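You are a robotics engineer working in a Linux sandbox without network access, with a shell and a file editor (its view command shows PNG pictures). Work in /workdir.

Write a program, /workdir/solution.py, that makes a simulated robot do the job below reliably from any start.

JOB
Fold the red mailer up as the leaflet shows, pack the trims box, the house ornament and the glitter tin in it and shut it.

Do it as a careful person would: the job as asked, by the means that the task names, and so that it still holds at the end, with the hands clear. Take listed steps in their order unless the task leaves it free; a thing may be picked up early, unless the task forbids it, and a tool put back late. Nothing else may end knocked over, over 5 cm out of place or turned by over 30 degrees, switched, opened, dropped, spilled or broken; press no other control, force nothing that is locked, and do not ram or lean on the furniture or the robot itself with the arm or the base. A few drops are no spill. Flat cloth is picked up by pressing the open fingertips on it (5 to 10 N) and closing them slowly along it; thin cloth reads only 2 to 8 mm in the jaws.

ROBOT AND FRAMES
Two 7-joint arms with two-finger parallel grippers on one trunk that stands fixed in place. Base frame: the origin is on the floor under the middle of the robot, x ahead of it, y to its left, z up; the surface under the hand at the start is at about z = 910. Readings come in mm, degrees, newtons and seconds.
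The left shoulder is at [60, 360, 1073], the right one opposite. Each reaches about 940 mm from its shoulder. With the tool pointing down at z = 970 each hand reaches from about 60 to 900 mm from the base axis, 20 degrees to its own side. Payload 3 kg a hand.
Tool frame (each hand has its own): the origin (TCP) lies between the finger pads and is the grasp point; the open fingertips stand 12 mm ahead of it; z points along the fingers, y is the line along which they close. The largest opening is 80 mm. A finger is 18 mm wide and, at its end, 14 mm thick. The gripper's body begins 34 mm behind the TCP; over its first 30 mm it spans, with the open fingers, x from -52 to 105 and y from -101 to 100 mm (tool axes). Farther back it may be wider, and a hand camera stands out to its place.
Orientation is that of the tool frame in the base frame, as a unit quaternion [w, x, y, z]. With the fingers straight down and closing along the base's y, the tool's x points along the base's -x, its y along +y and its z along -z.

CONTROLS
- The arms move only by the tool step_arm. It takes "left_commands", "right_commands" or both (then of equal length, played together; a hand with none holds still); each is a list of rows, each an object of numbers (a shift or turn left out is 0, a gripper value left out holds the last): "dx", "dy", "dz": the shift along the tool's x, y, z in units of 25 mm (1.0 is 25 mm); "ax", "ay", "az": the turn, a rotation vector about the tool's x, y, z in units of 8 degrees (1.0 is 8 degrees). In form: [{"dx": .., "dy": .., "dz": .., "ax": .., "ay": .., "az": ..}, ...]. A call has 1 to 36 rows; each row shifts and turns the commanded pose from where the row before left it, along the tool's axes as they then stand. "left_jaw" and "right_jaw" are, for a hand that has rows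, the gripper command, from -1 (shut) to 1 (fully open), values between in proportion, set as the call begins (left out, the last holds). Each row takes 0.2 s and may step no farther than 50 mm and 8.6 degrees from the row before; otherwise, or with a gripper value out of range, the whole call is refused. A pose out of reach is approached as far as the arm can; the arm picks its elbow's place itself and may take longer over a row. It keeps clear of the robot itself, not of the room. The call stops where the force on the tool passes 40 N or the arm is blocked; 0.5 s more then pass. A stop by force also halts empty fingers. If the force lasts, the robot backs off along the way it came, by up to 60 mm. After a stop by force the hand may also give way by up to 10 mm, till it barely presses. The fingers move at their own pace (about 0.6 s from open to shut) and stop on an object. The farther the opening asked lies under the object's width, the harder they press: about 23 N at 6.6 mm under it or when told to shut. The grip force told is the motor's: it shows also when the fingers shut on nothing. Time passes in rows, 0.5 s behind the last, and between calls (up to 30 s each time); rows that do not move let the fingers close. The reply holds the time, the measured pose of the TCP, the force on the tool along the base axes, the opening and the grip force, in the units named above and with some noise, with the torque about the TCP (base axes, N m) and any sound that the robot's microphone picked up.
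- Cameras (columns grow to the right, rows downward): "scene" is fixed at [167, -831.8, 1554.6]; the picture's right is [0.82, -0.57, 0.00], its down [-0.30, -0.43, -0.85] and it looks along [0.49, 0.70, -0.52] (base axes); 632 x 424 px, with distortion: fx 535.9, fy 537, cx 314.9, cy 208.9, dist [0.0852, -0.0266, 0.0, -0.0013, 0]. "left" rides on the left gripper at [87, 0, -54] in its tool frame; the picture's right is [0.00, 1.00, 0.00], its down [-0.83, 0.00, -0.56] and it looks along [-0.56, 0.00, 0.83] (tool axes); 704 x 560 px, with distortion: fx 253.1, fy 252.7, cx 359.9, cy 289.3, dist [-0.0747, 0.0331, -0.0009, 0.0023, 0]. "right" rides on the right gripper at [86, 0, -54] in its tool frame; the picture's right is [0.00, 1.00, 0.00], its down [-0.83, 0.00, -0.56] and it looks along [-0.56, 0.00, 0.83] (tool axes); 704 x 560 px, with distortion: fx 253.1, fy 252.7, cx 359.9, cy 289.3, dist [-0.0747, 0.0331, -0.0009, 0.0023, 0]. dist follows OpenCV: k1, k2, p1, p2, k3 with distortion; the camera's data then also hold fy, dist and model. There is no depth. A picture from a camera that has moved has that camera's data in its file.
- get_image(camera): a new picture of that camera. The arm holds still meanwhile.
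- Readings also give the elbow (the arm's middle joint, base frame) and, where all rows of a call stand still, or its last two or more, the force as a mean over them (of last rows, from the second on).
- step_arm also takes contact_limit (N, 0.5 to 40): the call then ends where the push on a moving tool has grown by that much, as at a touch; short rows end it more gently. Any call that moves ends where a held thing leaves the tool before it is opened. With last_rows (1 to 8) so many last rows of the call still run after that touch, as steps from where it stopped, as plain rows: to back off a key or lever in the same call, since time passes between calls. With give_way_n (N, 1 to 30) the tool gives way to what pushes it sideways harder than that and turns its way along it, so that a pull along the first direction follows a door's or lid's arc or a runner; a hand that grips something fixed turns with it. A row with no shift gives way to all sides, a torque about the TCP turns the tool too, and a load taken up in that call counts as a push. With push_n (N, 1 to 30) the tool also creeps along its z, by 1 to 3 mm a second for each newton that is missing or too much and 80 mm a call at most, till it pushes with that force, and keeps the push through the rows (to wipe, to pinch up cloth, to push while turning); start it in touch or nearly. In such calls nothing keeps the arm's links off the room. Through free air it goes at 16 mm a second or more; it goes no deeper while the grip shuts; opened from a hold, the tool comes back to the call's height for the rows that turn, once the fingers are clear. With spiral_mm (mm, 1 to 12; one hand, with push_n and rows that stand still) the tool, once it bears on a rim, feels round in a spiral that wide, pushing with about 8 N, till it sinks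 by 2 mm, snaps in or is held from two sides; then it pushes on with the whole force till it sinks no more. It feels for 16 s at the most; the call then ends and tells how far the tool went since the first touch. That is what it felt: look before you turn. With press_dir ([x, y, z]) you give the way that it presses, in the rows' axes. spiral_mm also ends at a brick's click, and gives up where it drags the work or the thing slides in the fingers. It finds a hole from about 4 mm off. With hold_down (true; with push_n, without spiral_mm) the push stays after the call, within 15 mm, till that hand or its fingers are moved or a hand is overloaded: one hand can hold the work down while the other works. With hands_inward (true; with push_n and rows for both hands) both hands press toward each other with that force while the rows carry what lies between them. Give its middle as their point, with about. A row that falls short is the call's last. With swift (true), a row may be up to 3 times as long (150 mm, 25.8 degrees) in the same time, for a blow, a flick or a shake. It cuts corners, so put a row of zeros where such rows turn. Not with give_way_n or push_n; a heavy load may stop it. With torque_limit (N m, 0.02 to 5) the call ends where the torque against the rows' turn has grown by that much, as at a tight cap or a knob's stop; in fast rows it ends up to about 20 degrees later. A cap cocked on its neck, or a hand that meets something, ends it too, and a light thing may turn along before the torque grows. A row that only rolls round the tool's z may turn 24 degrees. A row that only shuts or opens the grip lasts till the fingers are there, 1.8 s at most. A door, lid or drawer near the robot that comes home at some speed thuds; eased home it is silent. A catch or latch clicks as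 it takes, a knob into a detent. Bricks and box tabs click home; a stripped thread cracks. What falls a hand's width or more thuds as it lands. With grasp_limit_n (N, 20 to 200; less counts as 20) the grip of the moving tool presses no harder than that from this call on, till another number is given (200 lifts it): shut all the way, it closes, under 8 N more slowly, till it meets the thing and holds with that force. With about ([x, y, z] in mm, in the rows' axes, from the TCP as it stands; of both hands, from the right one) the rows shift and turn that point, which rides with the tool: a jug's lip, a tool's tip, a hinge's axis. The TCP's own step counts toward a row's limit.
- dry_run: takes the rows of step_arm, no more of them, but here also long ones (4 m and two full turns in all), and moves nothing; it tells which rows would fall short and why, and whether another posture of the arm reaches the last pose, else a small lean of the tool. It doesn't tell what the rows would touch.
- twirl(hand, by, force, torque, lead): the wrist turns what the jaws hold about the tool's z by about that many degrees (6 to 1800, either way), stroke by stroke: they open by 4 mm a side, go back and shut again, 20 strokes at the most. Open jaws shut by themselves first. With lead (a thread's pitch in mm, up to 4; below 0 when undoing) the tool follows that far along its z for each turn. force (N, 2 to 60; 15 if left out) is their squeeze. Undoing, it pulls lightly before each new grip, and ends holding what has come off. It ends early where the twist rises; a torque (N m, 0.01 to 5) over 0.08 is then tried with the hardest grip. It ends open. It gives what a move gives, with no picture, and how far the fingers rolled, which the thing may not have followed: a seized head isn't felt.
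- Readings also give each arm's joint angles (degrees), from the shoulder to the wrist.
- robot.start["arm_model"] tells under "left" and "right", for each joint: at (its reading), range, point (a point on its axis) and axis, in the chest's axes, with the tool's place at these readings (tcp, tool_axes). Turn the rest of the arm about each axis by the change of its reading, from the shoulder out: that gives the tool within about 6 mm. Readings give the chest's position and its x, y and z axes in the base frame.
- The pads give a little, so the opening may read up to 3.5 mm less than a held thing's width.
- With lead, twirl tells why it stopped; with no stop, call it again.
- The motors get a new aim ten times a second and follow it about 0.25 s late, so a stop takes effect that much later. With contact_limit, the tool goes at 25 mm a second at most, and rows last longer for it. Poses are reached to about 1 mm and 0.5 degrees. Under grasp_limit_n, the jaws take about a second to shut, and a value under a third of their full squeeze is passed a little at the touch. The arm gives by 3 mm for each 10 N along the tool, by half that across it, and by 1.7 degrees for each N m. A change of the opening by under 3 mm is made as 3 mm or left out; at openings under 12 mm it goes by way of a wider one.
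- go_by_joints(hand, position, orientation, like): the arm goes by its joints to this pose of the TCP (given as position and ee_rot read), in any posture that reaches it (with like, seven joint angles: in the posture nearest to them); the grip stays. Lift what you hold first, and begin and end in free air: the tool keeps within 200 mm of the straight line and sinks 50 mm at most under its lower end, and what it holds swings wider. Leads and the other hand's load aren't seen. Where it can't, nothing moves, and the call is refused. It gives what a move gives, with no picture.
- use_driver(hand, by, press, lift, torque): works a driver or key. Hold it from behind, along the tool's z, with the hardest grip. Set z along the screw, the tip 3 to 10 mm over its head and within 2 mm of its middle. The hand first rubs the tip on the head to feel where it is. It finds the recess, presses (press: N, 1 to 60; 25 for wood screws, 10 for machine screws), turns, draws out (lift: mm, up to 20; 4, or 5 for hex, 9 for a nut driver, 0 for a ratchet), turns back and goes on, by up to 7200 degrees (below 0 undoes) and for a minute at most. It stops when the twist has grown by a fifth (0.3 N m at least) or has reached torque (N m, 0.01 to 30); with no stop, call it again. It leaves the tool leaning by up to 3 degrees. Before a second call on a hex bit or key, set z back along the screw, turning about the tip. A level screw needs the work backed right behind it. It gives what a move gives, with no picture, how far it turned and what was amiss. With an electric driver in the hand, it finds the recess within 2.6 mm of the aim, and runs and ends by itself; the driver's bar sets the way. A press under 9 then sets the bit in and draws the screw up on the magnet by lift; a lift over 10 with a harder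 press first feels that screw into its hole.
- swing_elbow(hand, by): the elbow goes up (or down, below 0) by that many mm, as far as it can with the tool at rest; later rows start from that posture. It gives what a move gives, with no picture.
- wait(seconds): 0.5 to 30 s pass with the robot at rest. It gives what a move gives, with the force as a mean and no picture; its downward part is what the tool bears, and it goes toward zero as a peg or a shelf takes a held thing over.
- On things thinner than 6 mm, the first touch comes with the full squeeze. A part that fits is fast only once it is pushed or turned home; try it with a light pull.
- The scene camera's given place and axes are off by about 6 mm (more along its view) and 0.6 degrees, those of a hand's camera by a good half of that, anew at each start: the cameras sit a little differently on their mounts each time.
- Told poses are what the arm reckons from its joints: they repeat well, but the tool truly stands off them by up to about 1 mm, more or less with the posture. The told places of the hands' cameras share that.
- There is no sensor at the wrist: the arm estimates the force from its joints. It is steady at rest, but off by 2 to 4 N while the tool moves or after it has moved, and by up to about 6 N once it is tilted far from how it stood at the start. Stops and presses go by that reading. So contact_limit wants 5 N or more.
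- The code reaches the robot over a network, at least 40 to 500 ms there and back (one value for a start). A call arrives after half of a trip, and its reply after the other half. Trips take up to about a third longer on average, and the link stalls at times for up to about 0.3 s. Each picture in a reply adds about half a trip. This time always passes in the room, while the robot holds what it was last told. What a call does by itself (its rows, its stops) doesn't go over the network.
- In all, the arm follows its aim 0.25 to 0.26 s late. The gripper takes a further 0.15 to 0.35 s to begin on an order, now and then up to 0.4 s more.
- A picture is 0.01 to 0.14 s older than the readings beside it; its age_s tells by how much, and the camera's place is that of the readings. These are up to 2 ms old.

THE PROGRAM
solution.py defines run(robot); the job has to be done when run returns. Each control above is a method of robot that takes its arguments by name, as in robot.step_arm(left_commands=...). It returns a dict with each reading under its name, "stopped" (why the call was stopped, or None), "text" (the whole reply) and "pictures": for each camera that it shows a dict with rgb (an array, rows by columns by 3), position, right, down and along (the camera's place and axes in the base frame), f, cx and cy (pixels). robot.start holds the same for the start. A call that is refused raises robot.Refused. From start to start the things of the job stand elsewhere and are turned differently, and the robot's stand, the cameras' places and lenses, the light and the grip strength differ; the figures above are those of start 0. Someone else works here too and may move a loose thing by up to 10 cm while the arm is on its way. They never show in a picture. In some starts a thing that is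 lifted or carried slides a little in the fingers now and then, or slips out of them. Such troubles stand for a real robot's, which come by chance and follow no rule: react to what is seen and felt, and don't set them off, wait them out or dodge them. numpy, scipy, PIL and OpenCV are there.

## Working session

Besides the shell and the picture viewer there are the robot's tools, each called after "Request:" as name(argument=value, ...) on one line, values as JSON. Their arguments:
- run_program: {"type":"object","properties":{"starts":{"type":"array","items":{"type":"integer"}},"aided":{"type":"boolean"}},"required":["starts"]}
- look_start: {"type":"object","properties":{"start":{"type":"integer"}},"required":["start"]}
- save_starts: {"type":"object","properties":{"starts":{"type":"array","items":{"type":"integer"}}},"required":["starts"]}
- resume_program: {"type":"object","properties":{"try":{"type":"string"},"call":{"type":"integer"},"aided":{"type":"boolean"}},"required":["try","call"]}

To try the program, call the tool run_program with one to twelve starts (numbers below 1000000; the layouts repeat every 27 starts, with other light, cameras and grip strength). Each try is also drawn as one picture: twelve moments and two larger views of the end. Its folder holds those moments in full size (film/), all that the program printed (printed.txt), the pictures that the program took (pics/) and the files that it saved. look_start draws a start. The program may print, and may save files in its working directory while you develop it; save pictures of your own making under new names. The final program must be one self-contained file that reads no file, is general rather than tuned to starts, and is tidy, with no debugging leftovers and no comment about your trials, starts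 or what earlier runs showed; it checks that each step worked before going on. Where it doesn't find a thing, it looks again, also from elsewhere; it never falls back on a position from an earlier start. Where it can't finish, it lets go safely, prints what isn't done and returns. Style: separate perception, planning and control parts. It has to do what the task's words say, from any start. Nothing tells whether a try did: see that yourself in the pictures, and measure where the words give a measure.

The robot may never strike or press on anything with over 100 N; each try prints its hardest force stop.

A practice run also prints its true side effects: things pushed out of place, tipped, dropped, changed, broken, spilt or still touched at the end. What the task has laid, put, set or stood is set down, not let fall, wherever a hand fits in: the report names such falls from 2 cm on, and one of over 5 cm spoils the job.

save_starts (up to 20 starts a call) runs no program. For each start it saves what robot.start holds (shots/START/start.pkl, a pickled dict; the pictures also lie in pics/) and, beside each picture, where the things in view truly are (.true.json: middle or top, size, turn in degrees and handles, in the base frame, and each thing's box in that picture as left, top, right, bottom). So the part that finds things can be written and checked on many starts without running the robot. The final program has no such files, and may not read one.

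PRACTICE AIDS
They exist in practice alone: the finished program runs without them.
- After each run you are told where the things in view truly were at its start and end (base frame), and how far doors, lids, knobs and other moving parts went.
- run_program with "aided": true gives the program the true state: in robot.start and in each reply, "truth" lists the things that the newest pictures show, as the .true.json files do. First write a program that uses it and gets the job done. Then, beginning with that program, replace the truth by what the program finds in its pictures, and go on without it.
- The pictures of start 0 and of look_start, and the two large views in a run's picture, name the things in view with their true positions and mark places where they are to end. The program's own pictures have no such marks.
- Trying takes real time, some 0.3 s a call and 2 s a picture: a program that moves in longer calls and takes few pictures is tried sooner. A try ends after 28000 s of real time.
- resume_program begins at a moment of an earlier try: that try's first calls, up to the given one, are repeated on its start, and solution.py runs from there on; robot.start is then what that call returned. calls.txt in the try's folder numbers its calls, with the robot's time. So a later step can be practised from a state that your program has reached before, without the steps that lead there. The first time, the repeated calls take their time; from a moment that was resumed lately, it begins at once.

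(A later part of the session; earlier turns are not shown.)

```bash
cd /workdir; cat seq.py
```

```text
from lib import *
def arc(th,L,ov,push):
    """(out, up) of the pad's lower edge relative to the hinge for a panel of length L at angle th"""
    a=np.radians(th)
    if th<=90: return L*np.cos(a)+1.5*np.sin(a)-push, 1.5+L*np.sin(a)-1.5*np.cos(a)-ov
    return (L-ov)*np.cos(a)+1.5*np.sin(a), 1.5+(L-ov)*np.sin(a)-1.5*np.cos(a)
def front(th,ov=12,u=80,L=66.5,off=0):
    a=np.radians(th); b=np.interp(th,[15,60],[40,3]); c=np.radians(max(b,90-th) if th<90-b else 90-th)
    c=np.radians(b if th<90-b else 90-th)
    e=A(u,-54.1-L*np.cos(a)-(1.5+off)*np.sin(a),1.5+L*np.sin(a)-(1.5+off)*np.cos(a))
    return at(e+ov*A(0,np.sin(c),-np.cos(c)),Rx(b)@lean(0,25),(9,40,12))
def back(th,ov,push,u=109):
    o,z=arc(th,158.5,ov,push); return at([u,54.1+o,z],lean(np.interp(th,[35,60],[-25,0]),np.interp(th,[35,60],[14,27]),-3),(9,-40,12))
HF=at([-58,25,3],lean(-90,-15),(-9,0,12))
def cage(b,M,N,k):
    """k=+1: right hand in the front corner, left in the rear one"""
    C=lambda s,g,z=.2:at([s*(157+g),-s*k*(63.3+g),z],lean(-90))
    path=interp(M,N,15,3)
    b.go(left=M@C(-1,8,60),right=M@C(1,8,60),jl=0,jr=0,sync=True); b.pic('left')
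    b.go(left=[M@C(-1,8,8),M@C(-1,8)],right=[M@C(1,8,8),M@C(1,8)],step=10,say='down')
    b.go(left=M@C(-1,1.2),right=M@C(1,1.2),step=3,say='in'); b.angles()
    b.go(left=[P@C(-1,1.2) for P in path],right=[P@C(1,1.2) for P in path],say='slid'); b.angles()
    b.go(left=[N@C(-1,6,2),N@C(-1,6,100)],right=[N@C(1,6,2),N@C(1,6,100)]); b.angles('left')
def s_front(b,M):
    F=lambda t,**k:M@front(t,**k); V=M[:3,1]
    X=mv(F(0,ov=15,off=5),-V*30)
    b.go(left=up(M@HF,120),right=[up(X,100),X],jl=80,jr=80,say='above')
    k=press(b,'left',M@HF,25); b.pic('right')
    b.go(right=F(0,ov=15,off=5),step=8,say='under'); b.angles()
    b.go(right=[F(t,ov=np.interp(t,[15,50],[15,12])) for t in np.r_[0:30:3]],say='27'); b.angles()
    b.go(right=[F(t,ov=np.interp(t,[15,50],[15,12])) for t in np.r_[30:141:5]],say='140'); b.angles()
    for t in np.r_[146:176:3]:
        b.go(right=[F(t)]*2,check=False,say=str(t)); b.angles()
        p=inv(M)@b.pose('right')@[9,40,12,1]; a=np.degrees(np.arctan2(p[2]-1.5,-(p[1]+54.1)))+1.5; log('est',a)
        if a>148 or b.force('right')[2]>20: break
    b.go(right=[F(t,off=3) for t in np.arange(t-5,70,-5)],say='back'); b.angles()
    b.go(right=mv(b.cmd['right'],A(0,0,80)+M[:3,0]*60))
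    unpress(b,'left',k,80); b.pic('right'); b.angles()
def s_move(b,M,N):
    G=at([40,-59,48],lean(0,0,5),(0,0,0))
    b.go(left=at([480,330,1120],DOWN)); b.go(right=[up(M@G,70),M@G],jr=36,say='at wall')
    b.go(right=[b.cmd['right']]*4,jr=0,check=False,say='grip')
    b.go(right=N@G,step=10,turn=3,say='moved'); b.go(right=[b.cmd['right']]*3,jr=30,check=False); b.go(right=up(N@G,90)); b.pic('right'); b.angles()
def wallgrip(u,phi=81,deep=1.5,psi=0):
    t=np.radians(phi); s=32.5+deep
    return at([u,-54.1-s*np.cos(t),1.5+s*np.sin(t)],Rx(90-phi)@lean(psi),(0,0,0))
def blank(roll,pitch,s=1): return about([239*s,0,0],Ry(roll*s))@about([0,-54.1,0],Rx(pitch))
def lidf(fold): return about([0,54.1,1.5],Rx(fold))
def wing(phi=0,lag=0,chi=5,v=183):
    c=np.radians(chi); return about([86.7,0,1.5],Ry(-phi))@about([0,v,1.5],Rx(-lag))@tool([113,v,1.5],[-np.cos(c),-np.sin(c),0],[0,1,0],(0,0,0))
HB=at([30,-12,3],lean(-90,2,0),(9,0,12))
def s_back(b,M):
    U=M[:3,0]; G=wallgrip(30); W=lambda roll,pitch,fold,*a:M@blank(roll,pitch)@lidf(fold)@mirror(wing(*a))
    out=lambda P,d:P@T([0,0,-d])
    b.go(right=[up(M@G,70),M@G],left=out(W(26,-11,0,0,-47,-10,165),70),jr=36,jl=80,say='at wall',sync=True)
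    b.go(right=[M@G]*4,jr=0,check=False,say='grip')
    b.go(right=[M@blank(26*k,5*k)@G for k in np.linspace(.1,1,10)],say='roll'); b.pic('left'); b.angles()
    b.go(left=W(26,-11,0,0,-47,-10,165),step=10,say='astride'); b.angles()
    K=np.linspace(0,1,16)[1:]
    b.go(right=[M@blank(26-26*k,5+5*k)@G for k in K],left=[W(26-26*k,-11+43*k,10*k,10*k,-47+47*k,-10+15*k,165+18*k) for k in K],say='unroll'); b.angles()
    b.go(left=[b.cmd['left']]*4,jl=0,check=False,say='pinch'); b.angles()
    if b.s['left_gripper_width']<1.5: raise RuntimeError('no pinch')
    b.go(right=[b.cmd['right']]*3,jr=50,check=False); b.go(right=b.cmd['right']@T([0,0,-70])); b.angles()
    H=lambda g:mv(M@HB,(M@blank(0,g)@[30,-3,3,1]-M@[30,-3,3,1])[:3])
    b.go(right=[up(H(32),60),up(H(32),2)],jr=60,say='at base')
    b.go(right=[up(H(32-32*k),1) for k in K],left=[W(0,32-32*k,10+46*k,10) for k in K],say='down'); b.angles()
    k=press(b,'right',M@HB,25,high=2); b.angles()
    b.go(left=[W(0,0,t,10) for t in np.arange(58,77,3)],say='76'); b.angles()
    b.go(left=[W(0,0,t,10) for t in np.arange(73,54,-3)],say='ease')
    s_back2(b,M,k)
out=lambda P,d:P@T([0,0,-d])
def s_back2(b,M,k):
    U=M[:3,0]; unpress(b,'right',k,90)
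    R=lambda t:M@mirror(rod(t))
    b.go(right=up(M@HS,70)); k=press(b,'right',M@HS,25,jaw=60)
    b.go(left=R(55),step=12,jl=80,say='open'); b.angles()
    b.go(left=[R(t) for t in np.r_[58:143:4,143]],say='143'); b.angles()
    s_back3(b,M)
def rod(th,r=121):
    t=np.radians(th); R=Ry(-9)@Rx(min(th,90))@wing()[:3,:3]
    return at([116,54.1+r*np.cos(t)+1.5*np.sin(t),1.5+r*np.sin(t)-1.5*np.cos(t)],R,(-9,40,0))
HS=at([205,0,3],lean(0,15),(9,0,12))
def earf(e): return about([94.9,0,1.5],Ry(-e))
def fear(e,w=80): return about([0,-54.1,1.5],Rx(-w))@earf(e)@tool([130,-100,1.5],[0,1,0],[-1,0,0],(0,0,0))
def bear(e,w=68,a=36):
    c,s=np.cos(np.radians(a)),np.sin(np.radians(a)); return lidf(w)@earf(e)@tool([137,100,1.5],[-s,-c,0],[c,-s,0],(0,0,0))
def s_ears(b,M,h):
    s=1 if h=='right' else -1; P=lambda X:M@mirror(X,s); go=lambda X,**o:b.go(**{h:X},**o); J=lambda w:{'j'+h[0]:w}
    for f,e0,e1,pre in((bear,0,118,A(55,0,0)),(fear,22,132,None)):
        X=out(f(e0),70) if pre is None else mv(f(e0),pre)
        go([P(mv(X,A(15,0,40))),P(X)],**J(40),sync=True); go(P(f(e0)),step=15,say='astride'); go([P(f(e0))]*4,**J(0),check=False,say='pinch')
        if b.s[h+'_gripper_width']<1.5: raise RuntimeError('no pinch')
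        go([P(f(e)) for e in np.linspace(e0,e1,int((e1-e0)/6)+2)[1:]],say=str(e1)); b.angles()
        go([P(f(e)) for e in np.linspace(e1,e1*.58,8)]); go([b.cmd[h]]*3,**J(24),check=False); go(out(b.cmd[h],60)); b.angles('scene')
    go(mv(b.cmd[h],M[:3,0]*s*60+A(0,0,40)))
W0=50
def side(phi,w=W0):
    """upper fingertip behind the side panel whose end points phi degrees from the table"""
    lam=np.interp(phi,[0,55,130,180,200],[55,40,40,10,0]); R=lean(-90,np.interp(phi,[90,160],[0,18]),-lam); v=np.interp(phi,[90,160],[0,-6]); c,s=np.cos(np.radians(phi)),np.sin(np.radians(phi))
    if phi<=90: return at([98.3+122*c+1.5*s,0,1.5+122*s-1.5*c],R,(0,w/2+14,12))
    k=np.interp(phi,[90,180],[0,1]); d=np.interp(phi,[90,125,150,180,240],[52,48,35,31,45]); e=np.interp(phi+lam,[165,185],[14,0])
    return at([98.3-4*k+d*c+1.5*s,v,69.4+d*s-1.5*c],R,(np.interp(phi,[90,130],[0,9]),w/2+e,12))
def s_raise(b,M,h,pivot,G):
    """holder (other hand) already grips at base-frame pose G"""
    s=1 if h=='right' else -1; o='left' if s>0 else 'right'; P=lambda X:M@mirror(X,s); go=lambda X,**k:b.go(**{h:X},**k); J=lambda w,h=h:{'j'+h[0]:w}
    roll=lambda r:about([-pivot,0,0],Ry(-r)); R0=np.degrees(np.arcsin(140/(pivot+220))); H=lambda r:M@about([-pivot*s,0,0],Ry(-r*s))@inv(M)@G
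    def F(r,t,gap=0):
        X=side(r+t); c,sn=np.cos(np.radians(t)),np.sin(np.radians(t)); p=(roll(r)@[98.3+122*c+1.5*sn,0,1.5+122*sn-1.5*c-gap,1])[:3]
        return at(p,X[:3,:3],(0,W0/2+14,12))
    go(P(mv(F(R0,0,30),A(60,0,20))),**J(W0),sync=True)
    b.go(**{o:[H(R0*k) for k in np.linspace(.1,1,10)]},say='roll'); b.angles(h)
    go(P(F(R0,0,30)),step=15,say='under')
    K=np.linspace(0,1,16)[1:]
    b.go(**{o:[H(R0-R0*k) for k in K],h:[P(F(R0-R0*k,65*k*k*.3+65*k*.7,30*(1-k))) for k in K]},say='unroll'); b.angles()
def s_lock(b,M,h):
    s=1 if h=='right' else -1; P=lambda X:M@mirror(X,s); go=lambda X,**k:b.go(**{h:X},**k); J=lambda w,h=h:{'j'+h[0]:w}; wd=lambda:b.s[h+'_gripper_width']
    go([P(side(t)) for t in np.r_[164:237:4]],say='236'); b.angles()
    X=lambda w,z=49:P(at([100.5-w/2,-2,z],lean(-90,18),(0,0,0)))
    for w in(38,26): go([X(w)]*3,**J(w),check=False); b.angles()
    go([X(14)]*3,**J(18),check=False); b.angles()
    for i in range(8):
        go([X(11)]*4,**J(7.5),check=False,say='pinch'); b.angles()
        if wd()<9.7: break
        go([X(11)]*2,**J(wd()+5),check=False)
    z=42
    while z>28:
        go([X(11,z)]*3,check=False,say='press'); b.angles(); f=b.force(h)[2]
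        if f>22: break
        z-=min(6,(27-f)/2.2)
    go([X(11,43)]*3,check=False,say='ease'); b.angles()
def grip(b,h,G):
    b.go(**{h:[up(G,70),G],'j'+h[0]:36},sync=True); b.go(**{h:[G]*4,'j'+h[0]:0},check=False,say='grip')
    if b.s[h+'_gripper_width']<1.5: raise RuntimeError('no grip')
def letgo(b,h,d=60,w=30):
    b.go(**{h:[b.cmd[h]]*3,'j'+h[0]:w},check=False); b.go(**{h:b.cmd[h]@T([0,0,-d])})
def prop(t,w=None):
    """left hand: front finger under the left panel at t degrees, rear finger behind the wing (back wall at w)"""
    a=np.radians(t); r,z=99.8+122*np.cos(a),1.5+122*np.sin(a); v=131 if w is None else min(131,55.6+(z-1.5)/np.tan(np.radians(w)))
    return at([-r,v-40,z],lean(180,np.interp(t,[32,70],[50,28])),(-9,0,12))
def s_sides(b,M):
    L=lambda X:M@mirror(X); U=M[:3,0]
    G=M@wallgrip(50,79); unpress(b,'left',d=100); grip(b,'right',G); s_raise(b,M,'left',239,G)
    b.go(left=[L(side(t)) for t in np.r_[68:90:4,90]],say='90'); b.angles(); b.go(left=[L(side(t)) for t in np.r_[86:36:-6]]); b.go(left=[mv(b.cmd['left'],-U*60),mv(b.cmd['left'],-U*60+A(0,0,100))]); b.angles()
    letgo(b,'right'); b.go(right=mv(b.cmd['right'],U*150+A(0,0,40))); b.angles('right'); M=b.mailer()
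    G=L(wallgrip(45,79)); grip(b,'left',G); s_raise(b,M,'right',100,G)
    b.go(left=M@about([0,-54.1,1.5],Rx(-11))@inv(M)@G,step=3,say='upright')
    b.go(right=[M@side(t) for t in np.r_[68:160:4,160]],say='160'); b.angles()
    letgo(b,'left'); b.go(left=[mv(b.cmd['left'],-U*60+A(0,0,50)),M@mv(prop(28),A(-50,-40,80)),M@mv(prop(28),A(-40,0,15)),M@prop(28)],jl=80); b.angles('left')
    b.go(left=[M@prop(t) for t in np.r_[32:83:5]],say='prop'); b.angles()
    b.go(left=[M@prop(82,w) for w in np.r_[60:94:3]],say='lid'); b.angles()
    s_lock(b,M,'right'); b.go(right=[b.cmd['right']]*3,jr=0,check=False); b.go(left=mv(b.cmd['left'],-U*150+A(0,0,20))); b.angles('right'); M=b.mailer()
    b.go(left=[L(mv(side(32),A(70,0,60))),L(mv(side(32),A(50,0,10))),L(side(32))],jl=W0,say='under'); b.angles('left')
    b.go(left=[L(side(t)) for t in np.r_[36:160:4,160]],say='160'); b.angles()
    letgo(b,'right'); b.go(right=mv(b.cmd['right'],U*150+A(0,0,60)))
    s_lock(b,M,'left'); letgo(b,'left',120); b.angles('left')
def crease(th,r=59,u=30):
    t=np.radians(th); return at([u,54.1+r*np.cos(t)+1.5*np.sin(t),1.5+r*np.sin(t)-1.5*np.cos(t)],lean(90,8),(-9,0,12))
def s_back3(b,M):
    U=M[:3,0]; R=lambda t:M@mirror(rod(t))
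    unpress(b,'right',d=120)
    b.go(right=[M@up(crease(125),100),M@crease(122)],jr=0,say='over',sync=True); b.angles('right')
    b.go(right=[M@crease(t) for t in np.r_[126:151:3]],say='150'); b.angles()
    for t in np.r_[153:170:2.5]:
        b.go(right=[M@crease(t)]*2,say=str(t),check=False); b.angles()
        p=inv(M)@b.pose('right')@[-9,0,12,1]; a=np.degrees(np.arctan2(p[2]-1.5,p[1]-54.1))+1.5; log('est',a)
        if a>148.5 or b.force('right')[2]>20: break
    b.go(right=[M@crease(t) for t in np.r_[t-4:122:-4]]+[M@up(crease(125),60),M@mv(crease(125),A(200,0,100))]); b.angles()
    b.go(left=[R(t) for t in np.arange(140,73,-6)],say='back'); b.angles()
    b.go(left=mv(b.cmd['left'],-U*70),sync=True); b.angles('right')
def hold(b,M,h):
    H=M@mirror(HS,1 if h=='right' else -1); b.go(**{h:up(H,150)}); return press(b,h,H,25,jaw=60)
def bear2(e,w=83,lead=0):
    a=np.radians(np.interp(e,[0,20,45],[42,39,30])); c,s=np.cos(a),np.sin(a)
    return lidf(w)@earf(e)@about([133,0,1.5],Ry(-lead))@tool([135,98,1.5],[-s,-c,0],[c,-s,0],(0,0,0))
def s_ears(b,M,h,w=83):
    s=1 if h=='right' else -1; P=lambda X:M@mirror(X,s); go=lambda X,**o:b.go(**{h:X},**o); J=lambda w:{'j'+h[0]:w}
    X=mv(bear2(-6),A(55,0,0))
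    go([P(mv(X,A(15,0,40))),P(X)],**J(40),sync=True); go(P(bear2(-6)),step=15,say='astride'); go([P(bear2(-6))]*4,**J(6.5),check=False,say='fork'); b.angles()
    for e0,e1 in((-6,30),(30,60),(60,88)):
        go([P(bear2(e,lead=np.interp(e,[-6,10],[0,8]))) for e in np.linspace(e0,e1,7)[1:]],say=str(e1)); b.angles()
    X=bear2(88,lead=4); go([P(mv(X,A(-4,0,0)))]*3,**J(20),check=False); b.angles()
    go(P(mv(X,A(-38,0,0))),step=5,say='push'); b.angles()
    go([P(out(mv(X,A(-48,-4,0)),14)),P(out(mv(X,A(-50,-4,0)),60))],step=8); b.angles(h)
    e0=22; f=lambda e:fear(e,w); X=out(f(e0),70)
    go([P(mv(X,A(15,0,40))),P(X)],**J(60),sync=True); go(P(f(e0)),step=15,say='astride'); go([P(f(e0))]*4,**J(0),check=False,say='pinch'); b.angles()
    if b.s[h+'_gripper_width']<1.5: raise RuntimeError('no pinch')
    go([P(f(e)) for e in np.linspace(e0,130,22)[1:]],say='130'); b.angles()
    go([P(f(e)) for e in np.linspace(130,74,9)]); go([b.cmd[h]]*3,**J(24),check=False); go(out(b.cmd[h],60)); b.angles(h)
    go(mv(b.cmd[h],M[:3,0]*s*60+A(0,0,40)))
def endgrip(phi=84): return about([0,-54.1,1.5],Rx(90-phi))@at([72,-54.1,55],lean(0,24),(0,0,0))
def s_ears(b,M,h,w=83):
    s=1 if h=='right' else -1; o='left' if s>0 else 'right'; P=lambda X:M@mirror(X,s); go=lambda X,**o:b.go(**{h:X},**o); J=lambda w:{'j'+h[0]:w}
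    grip(b,o,M@mirror(endgrip(),-s)); b.angles(o)
    w=b.tr['red mailer back wall']['now']; B=lambda e,w:bear(e,w,38); X=B(32,w); E=(lidf(w)@earf(32))[:3,:3]; S=lambda a,al,n:P(mv(bear(32,w,a),E@[al,0,n]))
    go([up(S(25,65,8),50),S(25,50,8)],**J(80),sync=True); go([S(25,17,8),S(25,15,-6),S(38,0,-6)],step=10,say='astride'); b.angles(h); go([P(X)]*4,**J(0),check=False,say='pinch'); b.angles()
    if b.s[h+'_gripper_width']<1.5: raise RuntimeError('no pinch')
    go([P(B(e,np.interp(e,[32,50],[w,80]))) for e in np.linspace(32,90,11)[1:]],say='90'); b.angles()
    go([P(mv(B(90,80),A(-4,0,0)))]*3,**J(14),check=False); b.angles(); X=bear(90,80,27)
    go([P(mv(X,A(-8,0,0))),P(mv(X,A(-36,0,0)))],step=5,say='push'); b.angles()
    go([P(mv(X,A(*d))) for d in((-28,-9,0),(-14,-15,1),(4,-17,2),(14,-17,4),(14,-30,50))],step=8); b.angles(h)
    e0=22; f=lambda e:fear(e,84); X=out(f(e0),70)
    go([P(mv(out(X,20),A(45,0,0))),P(X)],**J(60),sync=True); go(P(f(e0)),step=15,say='astride'); go([P(f(e0))]*4,**J(5.5),check=False,say='fork'); b.angles()
    go([P(f(e)) for e in np.linspace(e0,122,20)[1:]],say='122'); b.angles()
    go([P(f(122)@T([0,7,0]))]*2,**J(14),check=False); go([P(f(122)@T([0,13,0]))]*2,say='more'); b.angles()
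    go([P(f(e)) for e in np.linspace(122,76,8)]); go([b.cmd[h]]*3,**J(24),check=False); go(out(b.cmd[h],60)); b.angles(h)
    go(mv(b.cmd[h],M[:3,0]*s*60+A(0,0,40))); letgo(b,o)
def lidtop(w,u=45): return at([u,54.1+218*np.cos(np.radians(w))+1.5,218],lean(0,15),(0,-40,0))
def s_sides(b,M):
    L=lambda X:M@mirror(X); U=M[:3,0]
    G=L(wallgrip(45,84)); grip(b,'left',G); s_raise(b,M,'right',239,G)
    b.go(right=[M@side(t) for t in np.r_[68:90:4,90]],say='90'); b.angles(); b.go(right=[M@side(t) for t in np.r_[86:36:-6]]); b.go(right=[mv(b.cmd['right'],U*60),mv(b.cmd['right'],U*60+A(0,0,100))]); b.angles()
    letgo(b,'left'); b.go(left=mv(b.cmd['left'],-U*150+A(0,0,40))); b.angles('left'); log('== wrap',b.n); M=b.mailer()
    G=M@wallgrip(45,84); grip(b,'right',G); s_raise(b,M,'left',100,G)
    b.go(left=[L(side(t)) for t in np.r_[68:160:4,160]],say='160'); b.angles()
    b.go(right=M@about([0,-54.1,1.5],Rx(-6.5))@inv(M)@G,step=3,say='upright'); b.angles()
    letgo(b,'right',w=20); b.angles('right'); log('== lid',b.n)
    b.go(right=[M@mv(lidtop(83),A(30,-90,50)),M@up(lidtop(72),45),M@lidtop(72)],jr=80,say='behind'); b.angles('right')
    b.go(right=M@lidtop(90.5),step=8,say='lid'); b.angles('right'); b.angles('scene')
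    s_lock(b,M,'left'); b.angles('right')
def lidtop(v,u=45): return at([u,v,200],lean(0,10),(0,-40,12))
def s_wrap(b,M,h):
    s=1 if h=='right' else -1; P=lambda X:M@mirror(X,s); go=lambda X,**k:b.go(**{h:X},**k); J=lambda w,h=h:{'j'+h[0]:w}
    go([P(side(t)) for t in np.r_[164:237:4]],say='236'); b.angles()
    X=lambda w,z=49:P(at([100.5-w/2,-2,z],lean(-90,18),(0,0,0)))
    for w in(38,28): go([X(w)]*3,**J(w),check=False); b.angles()
def s_lock(b,M,h):
    s=1 if h=='right' else -1; P=lambda X:M@mirror(X,s); go=lambda X,**k:b.go(**{h:X},**k); J=lambda w,h=h:{'j'+h[0]:w}; wd=lambda:b.s[h+'_gripper_width']
    X=lambda w,z=49:P(at([100.5-w/2,-2,z],lean(-90,18),(0,0,0)))
    go([X(14)]*3,**J(18),check=False); b.angles()
    for i in range(5):
        go([X(11)]*4,**J(7.5),check=False,say='pinch'); b.angles()
        if wd()<9.7: break
        go([X(11)]*2,**J(wd()+5),check=False)
    z=42
    while z>28:
        go([X(11,z)]*3,check=False,say='press'); b.angles(); f=b.force(h)[2]
        if f>22: break
        z-=min(6,(27-f)/2.2)
    go([X(11,43)]*3,check=False,say='ease'); b.angles()
def s_side1(b,M):
    L=lambda X:M@mirror(X); U=M[:3,0]
    G=M@wallgrip(45,84); grip(b,'right',G); s_raise(b,M,'left',239,G)
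    b.go(right=M@about([0,-54.1,1.5],Rx(-6))@inv(M)@G,step=3,say='upright'); b.angles()
    b.go(left=[L(side(t)) for t in np.r_[68:160:4,160]],say='160'); b.angles()
    letgo(b,'right',w=20); b.go(right=M@mv(lidtop(40),A(50,-40,70)),jr=80); b.angles('right'); s_wrap(b,M,'left'); log('== lid',b.n)
    b.go(right=[M@up(lidtop(180),55),M@lidtop(180)],jr=80,say='behind'); b.angles('right')
    b.go(right=M@lidtop(54),step=10,say='lid'); b.angles('right'); b.angles('scene')
    s_lock(b,M,'left'); b.angles('right')
    letgo(b,'left'); b.go(right=[M@lidtop(75),M@up(lidtop(75),55)]); b.angles('right')
def lidtop(w,u=35): return at([u,55.6+206/np.tan(np.radians(w)),207],lean(-90,28),(9,0,12))
def s_side1(b,M,h):
    s=1 if h=='right' else -1; o='left' if s>0 else 'right'; P=lambda X:M@mirror(X,s); Q=lambda X:M@mirror(X,-s); U=M[:3,0]*s; oth=lambda X,**k:b.go(**{o:X},**k)
    G=Q(wallgrip(45,84)); grip(b,o,G); s_raise(b,M,h,239,G)
    oth(M@about([0,-54.1,1.5],Rx(-6))@inv(M)@G,step=3,say='upright'); b.angles()
    b.go(**{h:[P(side(t)) for t in np.r_[68:160:4,160]]},say='160'); b.angles()
    letgo(b,o,w=20); oth([mv(b.cmd[o],-U*40+A(0,0,170)),Q(mv(lidtop(90),A(30,-40,70)))],**{'j'+o[0]:0}); b.angles(o); s_wrap(b,M,h); log('== lid',b.n)
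    w=b.tr['red mailer back wall']['now']-8
    oth([Q(up(lidtop(w),50)),Q(lidtop(w))],say='behind'); b.angles(o)
    oth(Q(lidtop(90.5)),step=10,say='lid'); b.angles(o); b.angles('scene')
    s_lock(b,M,h); b.angles(o)
    letgo(b,h); oth([Q(lidtop(86)),Q(up(lidtop(86),55))]); b.angles(o)
def s_lock(b,M,h):
    s=1 if h=='right' else -1; P=lambda X:M@mirror(X,s); go=lambda X,**k:b.go(**{h:X},**k); J=lambda w,h=h:{'j'+h[0]:w}; wd=lambda:b.s[h+'_gripper_width']
    X=lambda w,z=46:P(at([100.5-w/2,-3,z],lean(-90,9),(0,0,0)))
    go([X(14)]*3,**J(18),check=False); b.angles()
    for i in range(8):
        if i: go([X(11)]*2,**J(wd()+5),check=False)
        go([X(11)]*4,**J(7.5),check=False,say='pinch'); b.angles()
        if wd()<9.7: break
    z=39
    while z>24:
        go([X(11,z)]*3,check=False,say='press'); b.angles(); f=b.force(h)[2]
        if f>22: break
        z-=min(5,(27-f)/2.2)
    go([X(11,41)]*3,check=False,say='ease'); b.angles()
def s_side1(b,M,h):
    s=1 if h=='right' else -1; o='left' if s>0 else 'right'; P=lambda X:M@mirror(X,s); Q=lambda X:M@mirror(X,-s); U=M[:3,0]*s; oth=lambda X,**k:b.go(**{o:X},**k)
    G=Q(wallgrip(45,84)); grip(b,o,G); s_raise(b,M,h,239,G)
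    oth(M@about([0,-54.1,1.5],Rx(-6))@inv(M)@G,step=3,say='upright'); b.angles()
    b.go(**{h:[P(side(t)) for t in np.r_[68:152:4,152]]},say='152'); b.angles()
    letgo(b,o,w=20); oth([mv(b.cmd[o],-U*40+A(0,0,170)),Q(mv(lidtop(90),A(30,-40,70)))],**{'j'+o[0]:0}); b.angles(o); log('== lid',b.n)
    w=b.tr['red mailer back wall']['now']-8
    oth([Q(up(lidtop(w),50)),Q(lidtop(w))],say='behind'); b.angles(o)
    oth(Q(lidtop(91)),step=10,say='lid'); b.angles(o); b.angles('scene')
    b.go(**{h:[P(side(t)) for t in (156,160)]}); s_wrap(b,M,h); s_lock(b,M,h); b.angles(o)
    letgo(b,h); oth([Q(lidtop(86)),Q(up(lidtop(86),55))]); b.angles(o)
```

```bash
cd /workdir; cat last.sh; cat runs/068_start2/log.txt | cut -c1-220 | tail -50; ls runs/068_start2 runs/068_start2/pics runs/068_start2/film
```

```text
d=$(ls -d /workdir/runs/* | sort -V | tail -1); echo $d; tail -n ${2:-200} $d/log.txt | cut -c1-${1:-200}; tail -4 $d/printed.txt | cut -c1-300
#3 t=304.2 grip l p[482.  154.  945.3] e[ 0.4  0.2 -0. ] 0.3 F[-3.7  1.6  2.1] w2.8 
#7 t=311.0 roll l p[ 479.3  173.5 1003. ] e[ 0.4 -0.2  0.2] 0.3 F[-4.1  0.4 -2. ] w2.8 
    bw=77.3 fw=72.7 lbe=70.1 lfe=70.5 low=5.7 lwt=2.7 rfe=72.0 [([543.0, 126.0, 974.0], -82.0, 21)]
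#10 t=314.1 under r p[ 578.7 -122.6  999. ] e[ 0.1 -0.5 -0.3] 0.2 F[-0.4  2.2  1. ] w49.9 
#12 t=318.5 unroll l p[482.7 153.9 945.7] e[1.1 0.1 0.4] 0.7 F[-1.7 -0.1  3.7] w2.8 r p[ 570.5  -70.1 1005.2] e[-0.8 -0.4 -0.4] 0.2 F[-0.8  1.1  0.4] w49.7 
    bw=74.3 fw=83.8 lbe=70.1 lfe=70.5 rbe=77.9 rfe=83.4 riw=6.6 row=58.5 rwt=7.4 [([546.0, 118.0, 912.0], -81.0, 0)]
#14 t=320.2 upright l p[485.3 154.  945.6] e[ 0.1 -0.3  0.1] 0.4 F[-2.9 -0.4  2.4] w2.8 
    bw=74.2 fw=89.8 lbe=70.1 lfe=70.5 rbe=78.3 rfe=87.1 riw=5.8 row=59.6 rwt=6.5 [([545.0, 117.0, 912.0], -81.0, 0)]
#16 t=326.1 152 r p[562.9  21.1 997.1] e[ 0.4 -0.5  0. ] 0.4 F[1.7 2.5 3.4] w50.1 
    bw=74.2 fw=90.0 lbe=70.1 lfe=70.5 rbe=92.4 rfe=89.5 riw=13.1 row=89.7 rwt=54.1 [([545.0, 118.0, 912.0], -81.0, 0)]
    bw=74.2 fw=86.6 llw=11.5 rbe=91.6 rfe=89.4 riw=8.9 row=89.0 rwt=58.6 [([545.0, 118.0, 911.0], -81.0, 0)]
== lid 22
#24 t=338.8 behind l p[ 689.   173.7 1131.3] e[ 1.5  1.  -0.5] 0.5 F[-3.3  1.3 -0.2] w0.0 
    bw=74.2 fw=86.5 llw=11.5 rbe=90.5 rfe=89.3 riw=8.8 row=88.7 rwt=58.9 [([545.0, 119.0, 911.0], -81.0, 0)]
#27 t=343.0 lid l p[ 595.7  161.4 1131.3] e[ 1.8  1.9 -0.5] 0.5 F[-1.4 -1.3 -1.4] w0.0 
    bw=90.8 fw=86.4 l=4.7 llw=11.5 rbe=89.4 rfe=89.3 riw=8.1 row=88.9 rwt=59.0 tf=1.6 [([545.0, 119.0, 911.0], -81.0, 0)]
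    bw=90.8 fw=86.4 l=4.7 llw=11.5 rbe=89.4 rfe=89.3 riw=8.1 row=88.9 rwt=59.0 tf=1.6 [([545.0, 119.0, 911.0], -81.0, 0)]
#33 t=351.5 236 r p[556.8  24.5 957.8] e[-0.1 -0.1 -0.1] 0.3 F[0.2 1.8 2.4] w50.1 
    bw=91.1 fw=86.2 l=3.4 llw=11.5 rbe=89.8 rfe=89.9 riw=52.9 row=90.3 rwt=98.8 tf=1.6 [([542.0, 120.0, 911.0], -81.0, 0)]
    bw=91.1 fw=86.2 l=3.3 llw=11.5 rbe=89.5 rfe=89.4 riw=44.2 row=89.6 rwt=97.8 tf=1.6 [([542.0, 117.0, 911.0], -81.0, 0)]
    bw=91.1 fw=86.2 l=2.9 llw=11.5 rbe=89.5 rfe=89.4 riw=56.5 row=89.4 rwt=98.0 tf=1.6 [([542.0, 117.0, 912.0], -81.0, 0)]
    bw=91.1 fw=86.2 l=1.8 llw=11.5 rbe=89.5 rfe=89.4 riw=64.7 row=89.2 rwt=97.2 tf=1.6 [([539.0, 114.0, 911.0], -80.0, 0)]
#37 t=358.2 pinch r p[554.6  23.7 957.7] e[-0.7  0.9  1.7] 0.8 F[-0.4  1.7  5.6] w18.6 
    bw=91.1 fw=86.2 l=1.9 llw=11.5 rbe=89.5 rfe=89.4 riw=76.2 row=89.5 rwt=88.5 [([539.0, 114.0, 911.0], -80.0, 0)]
#39 t=362.6 pinch r p[554.6  23.1 959. ] e[-0.7  0.3  3. ] 1.9 F[0.7 0.6 1.5] w15.6 
    bw=91.1 fw=86.0 l=2.1 llw=11.5 rbe=89.5 rfe=89.4 riw=88.4 row=89.2 rwt=80.3 [([539.0, 115.0, 912.0], -80.0, 0)]
#41 t=366.6 pinch r p[554.6  23.4 958.5] e[-0.7  0.6  2.5] 2.1 F[ 1.2 -0.4  0.8] w15.4 
    bw=91.1 fw=85.8 l=2.4 llw=11.6 rbe=89.5 rfe=89.4 riw=90.0 row=89.3 rwt=79.1 [([540.0, 115.0, 912.0], -81.0, 0)]
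#43 t=370.5 pinch r p[554.2  23.5 958.6] e[-1.1  0.7  2.6] 2.0 F[1.7 0.7 3. ] w14.5 
    bw=91.1 fw=85.7 l=2.4 llw=11.6 rbe=89.5 rfe=89.4 riw=92.9 row=89.3 rwt=77.3 [([540.0, 116.0, 911.0], -81.0, 0)]
#45 t=375.2 pinch r p[554.4  23.9 958.7] e[-0.9  1.1  2.7] 1.6 F[0.6 1.2 2.6] w11.7 
    bw=91.1 fw=85.7 l=2.7 llw=11.6 rbe=89.5 rfe=89.5 riw=104.6 row=89.7 rwt=70.5 [([540.0, 117.0, 911.0], -81.0, 0)]
#47 t=378.9 pinch r p[554.3  23.6 958.5] e[-1.   0.8  2.5] 1.7 F[1.  1.  0.2] w10.8 
    bw=91.2 fw=85.6 l=2.6 llw=11.6 rbe=89.5 rfe=89.5 riw=107.2 row=89.8 rwt=69.5 [([540.0, 118.0, 912.0], -81.0, 0)]
#49 t=383.1 pinch r p[554.8  23.1 958.4] e[-0.5  0.3  2.4] 1.6 F[0.6 0.9 0.2] w9.9 
    bw=91.2 fw=85.6 l=2.7 llw=11.6 rbe=89.5 rfe=89.5 riw=108.9 row=89.9 rwt=69.4 [([541.0, 117.0, 912.0], -81.0, 0)]
#51 t=387.2 pinch r p[554.8  23.  958.4] e[-0.5  0.2  2.4] 1.5 F[0.8 0.8 0.2] w9.9 
    bw=91.2 fw=85.6 l=2.7 llw=11.6 rbe=89.5 rfe=89.5 riw=108.9 row=89.9 rwt=69.4 [([541.0, 117.0, 912.0], -81.0, 0)]
#52 t=388.8 press r p[555.3  23.4 957.9] e[0.  0.6 8.9] 0.3 F[-3.9 -1.5 16.7] w9.9 
    bw=91.2 fw=85.6 l=3.2 llw=11.6 rbe=89.5 rfe=89.5 riw=109.2 row=89.9 rwt=69.4 [([542.0, 118.0, 911.0], -81.0, 0)]
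#53 t=390.3 press r p[556.   23.5 953.3] e[0.7 0.7 9. ] 0.4 F[-0.7  0.1 17.3] w9.9 
    bw=91.2 fw=85.6 l=3.2 llw=11.6 rbe=89.5 rfe=89.5 riw=109.6 row=89.9 rwt=69.2 [([542.0, 118.0, 911.0], -81.0, 0)]
#54 t=391.9 press r p[556.2  23.7 951.5] e[ 0.9  0.9 11.6] 0.4 F[-2.1 -0.7 21.3] w9.7 
    bw=91.2 fw=85.6 l=3.2 llw=11.6 rbe=89.5 rfe=89.5 riw=109.8 row=89.9 rwt=69.2 [([542.0, 118.0, 911.0], -81.0, 0)]
#55 t=393.4 press r p[556.3  23.5 951.4] e[ 1.   0.7 14.1] 0.3 F[-3.3 -2.1 26. ] w9.2 
    bw=91.2 fw=85.6 l=3.2 llw=11.6 rbe=89.5 rfe=89.5 riw=110.2 row=90.0 rwt=69.8 [([542.0, 118.0, 912.0], -81.0, 0)]
#56 t=395.0 ease r p[555.3  22.8 951.4] e[ 0.  -0.   0.4] 0.2 F[1.4 2.  3.4] w9.2 
    bw=91.2 fw=85.5 l=2.9 llw=11.6 rbe=89.5 rfe=89.5 riw=110.2 row=89.9 rwt=69.9 [([541.0, 117.0, 911.0], -82.0, 0)]
    bw=91.2 fw=85.5 l=2.9 llw=11.6 rbe=89.5 rfe=89.5 riw=110.2 row=89.9 rwt=69.8 [([541.0, 117.0, 911.0], -82.0, 0)]
    bw=78.2 fw=83.2 llw=11.6 rbe=75.9 rfe=80.2 riw=63.2 row=48.0 rwt=52.0 [([552.0, 119.0, 911.0], -80.0, 0)]
runs/068_start2:
calls.txt
film
film.png
first.pkl
log.txt
pics
printed.txt
solution.py
st002.pkl
st003.pkl
st005.pkl
st007.pkl
st010.pkl
st012.pkl
st014.pkl
st016.pkl
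st017.pkl
st019.pkl
st021.pkl
st024.pkl
st027.pkl
st031.pkl
st033.pkl
st034.pkl
st035.pkl
st036.pkl
st037.pkl
st038.pkl
st039.pkl
st040.pkl
st041.pkl
st042.pkl
st043.pkl
st044.pkl
st045.pkl
st046.pkl
st047.pkl
st048.pkl
st049.pkl
st050.pkl
st051.pkl
st052.pkl
st053.pkl
st054.pkl
st055.pkl
st056.pkl
st058.pkl
st060.pkl
st062.pkl

runs/068_start2/film:
00_299s.png
01_318s.png
02_318s.png
03_336s.png
04_336s.png
05_344s.png
06_344s.png
07_363s.png
08_363s.png
09_383s.png
10_383s.png
11_403s.png

runs/068_start2/pics:
210_left.json
210_left.png
218_right.json
218_right.png
234_left.json
234_left.png
237_left.json
237_left.png
240_left.json
240_left.png
241_scene.json
241_scene.png
271_left.json
271_left.png
277_left.json
277_left.png
```

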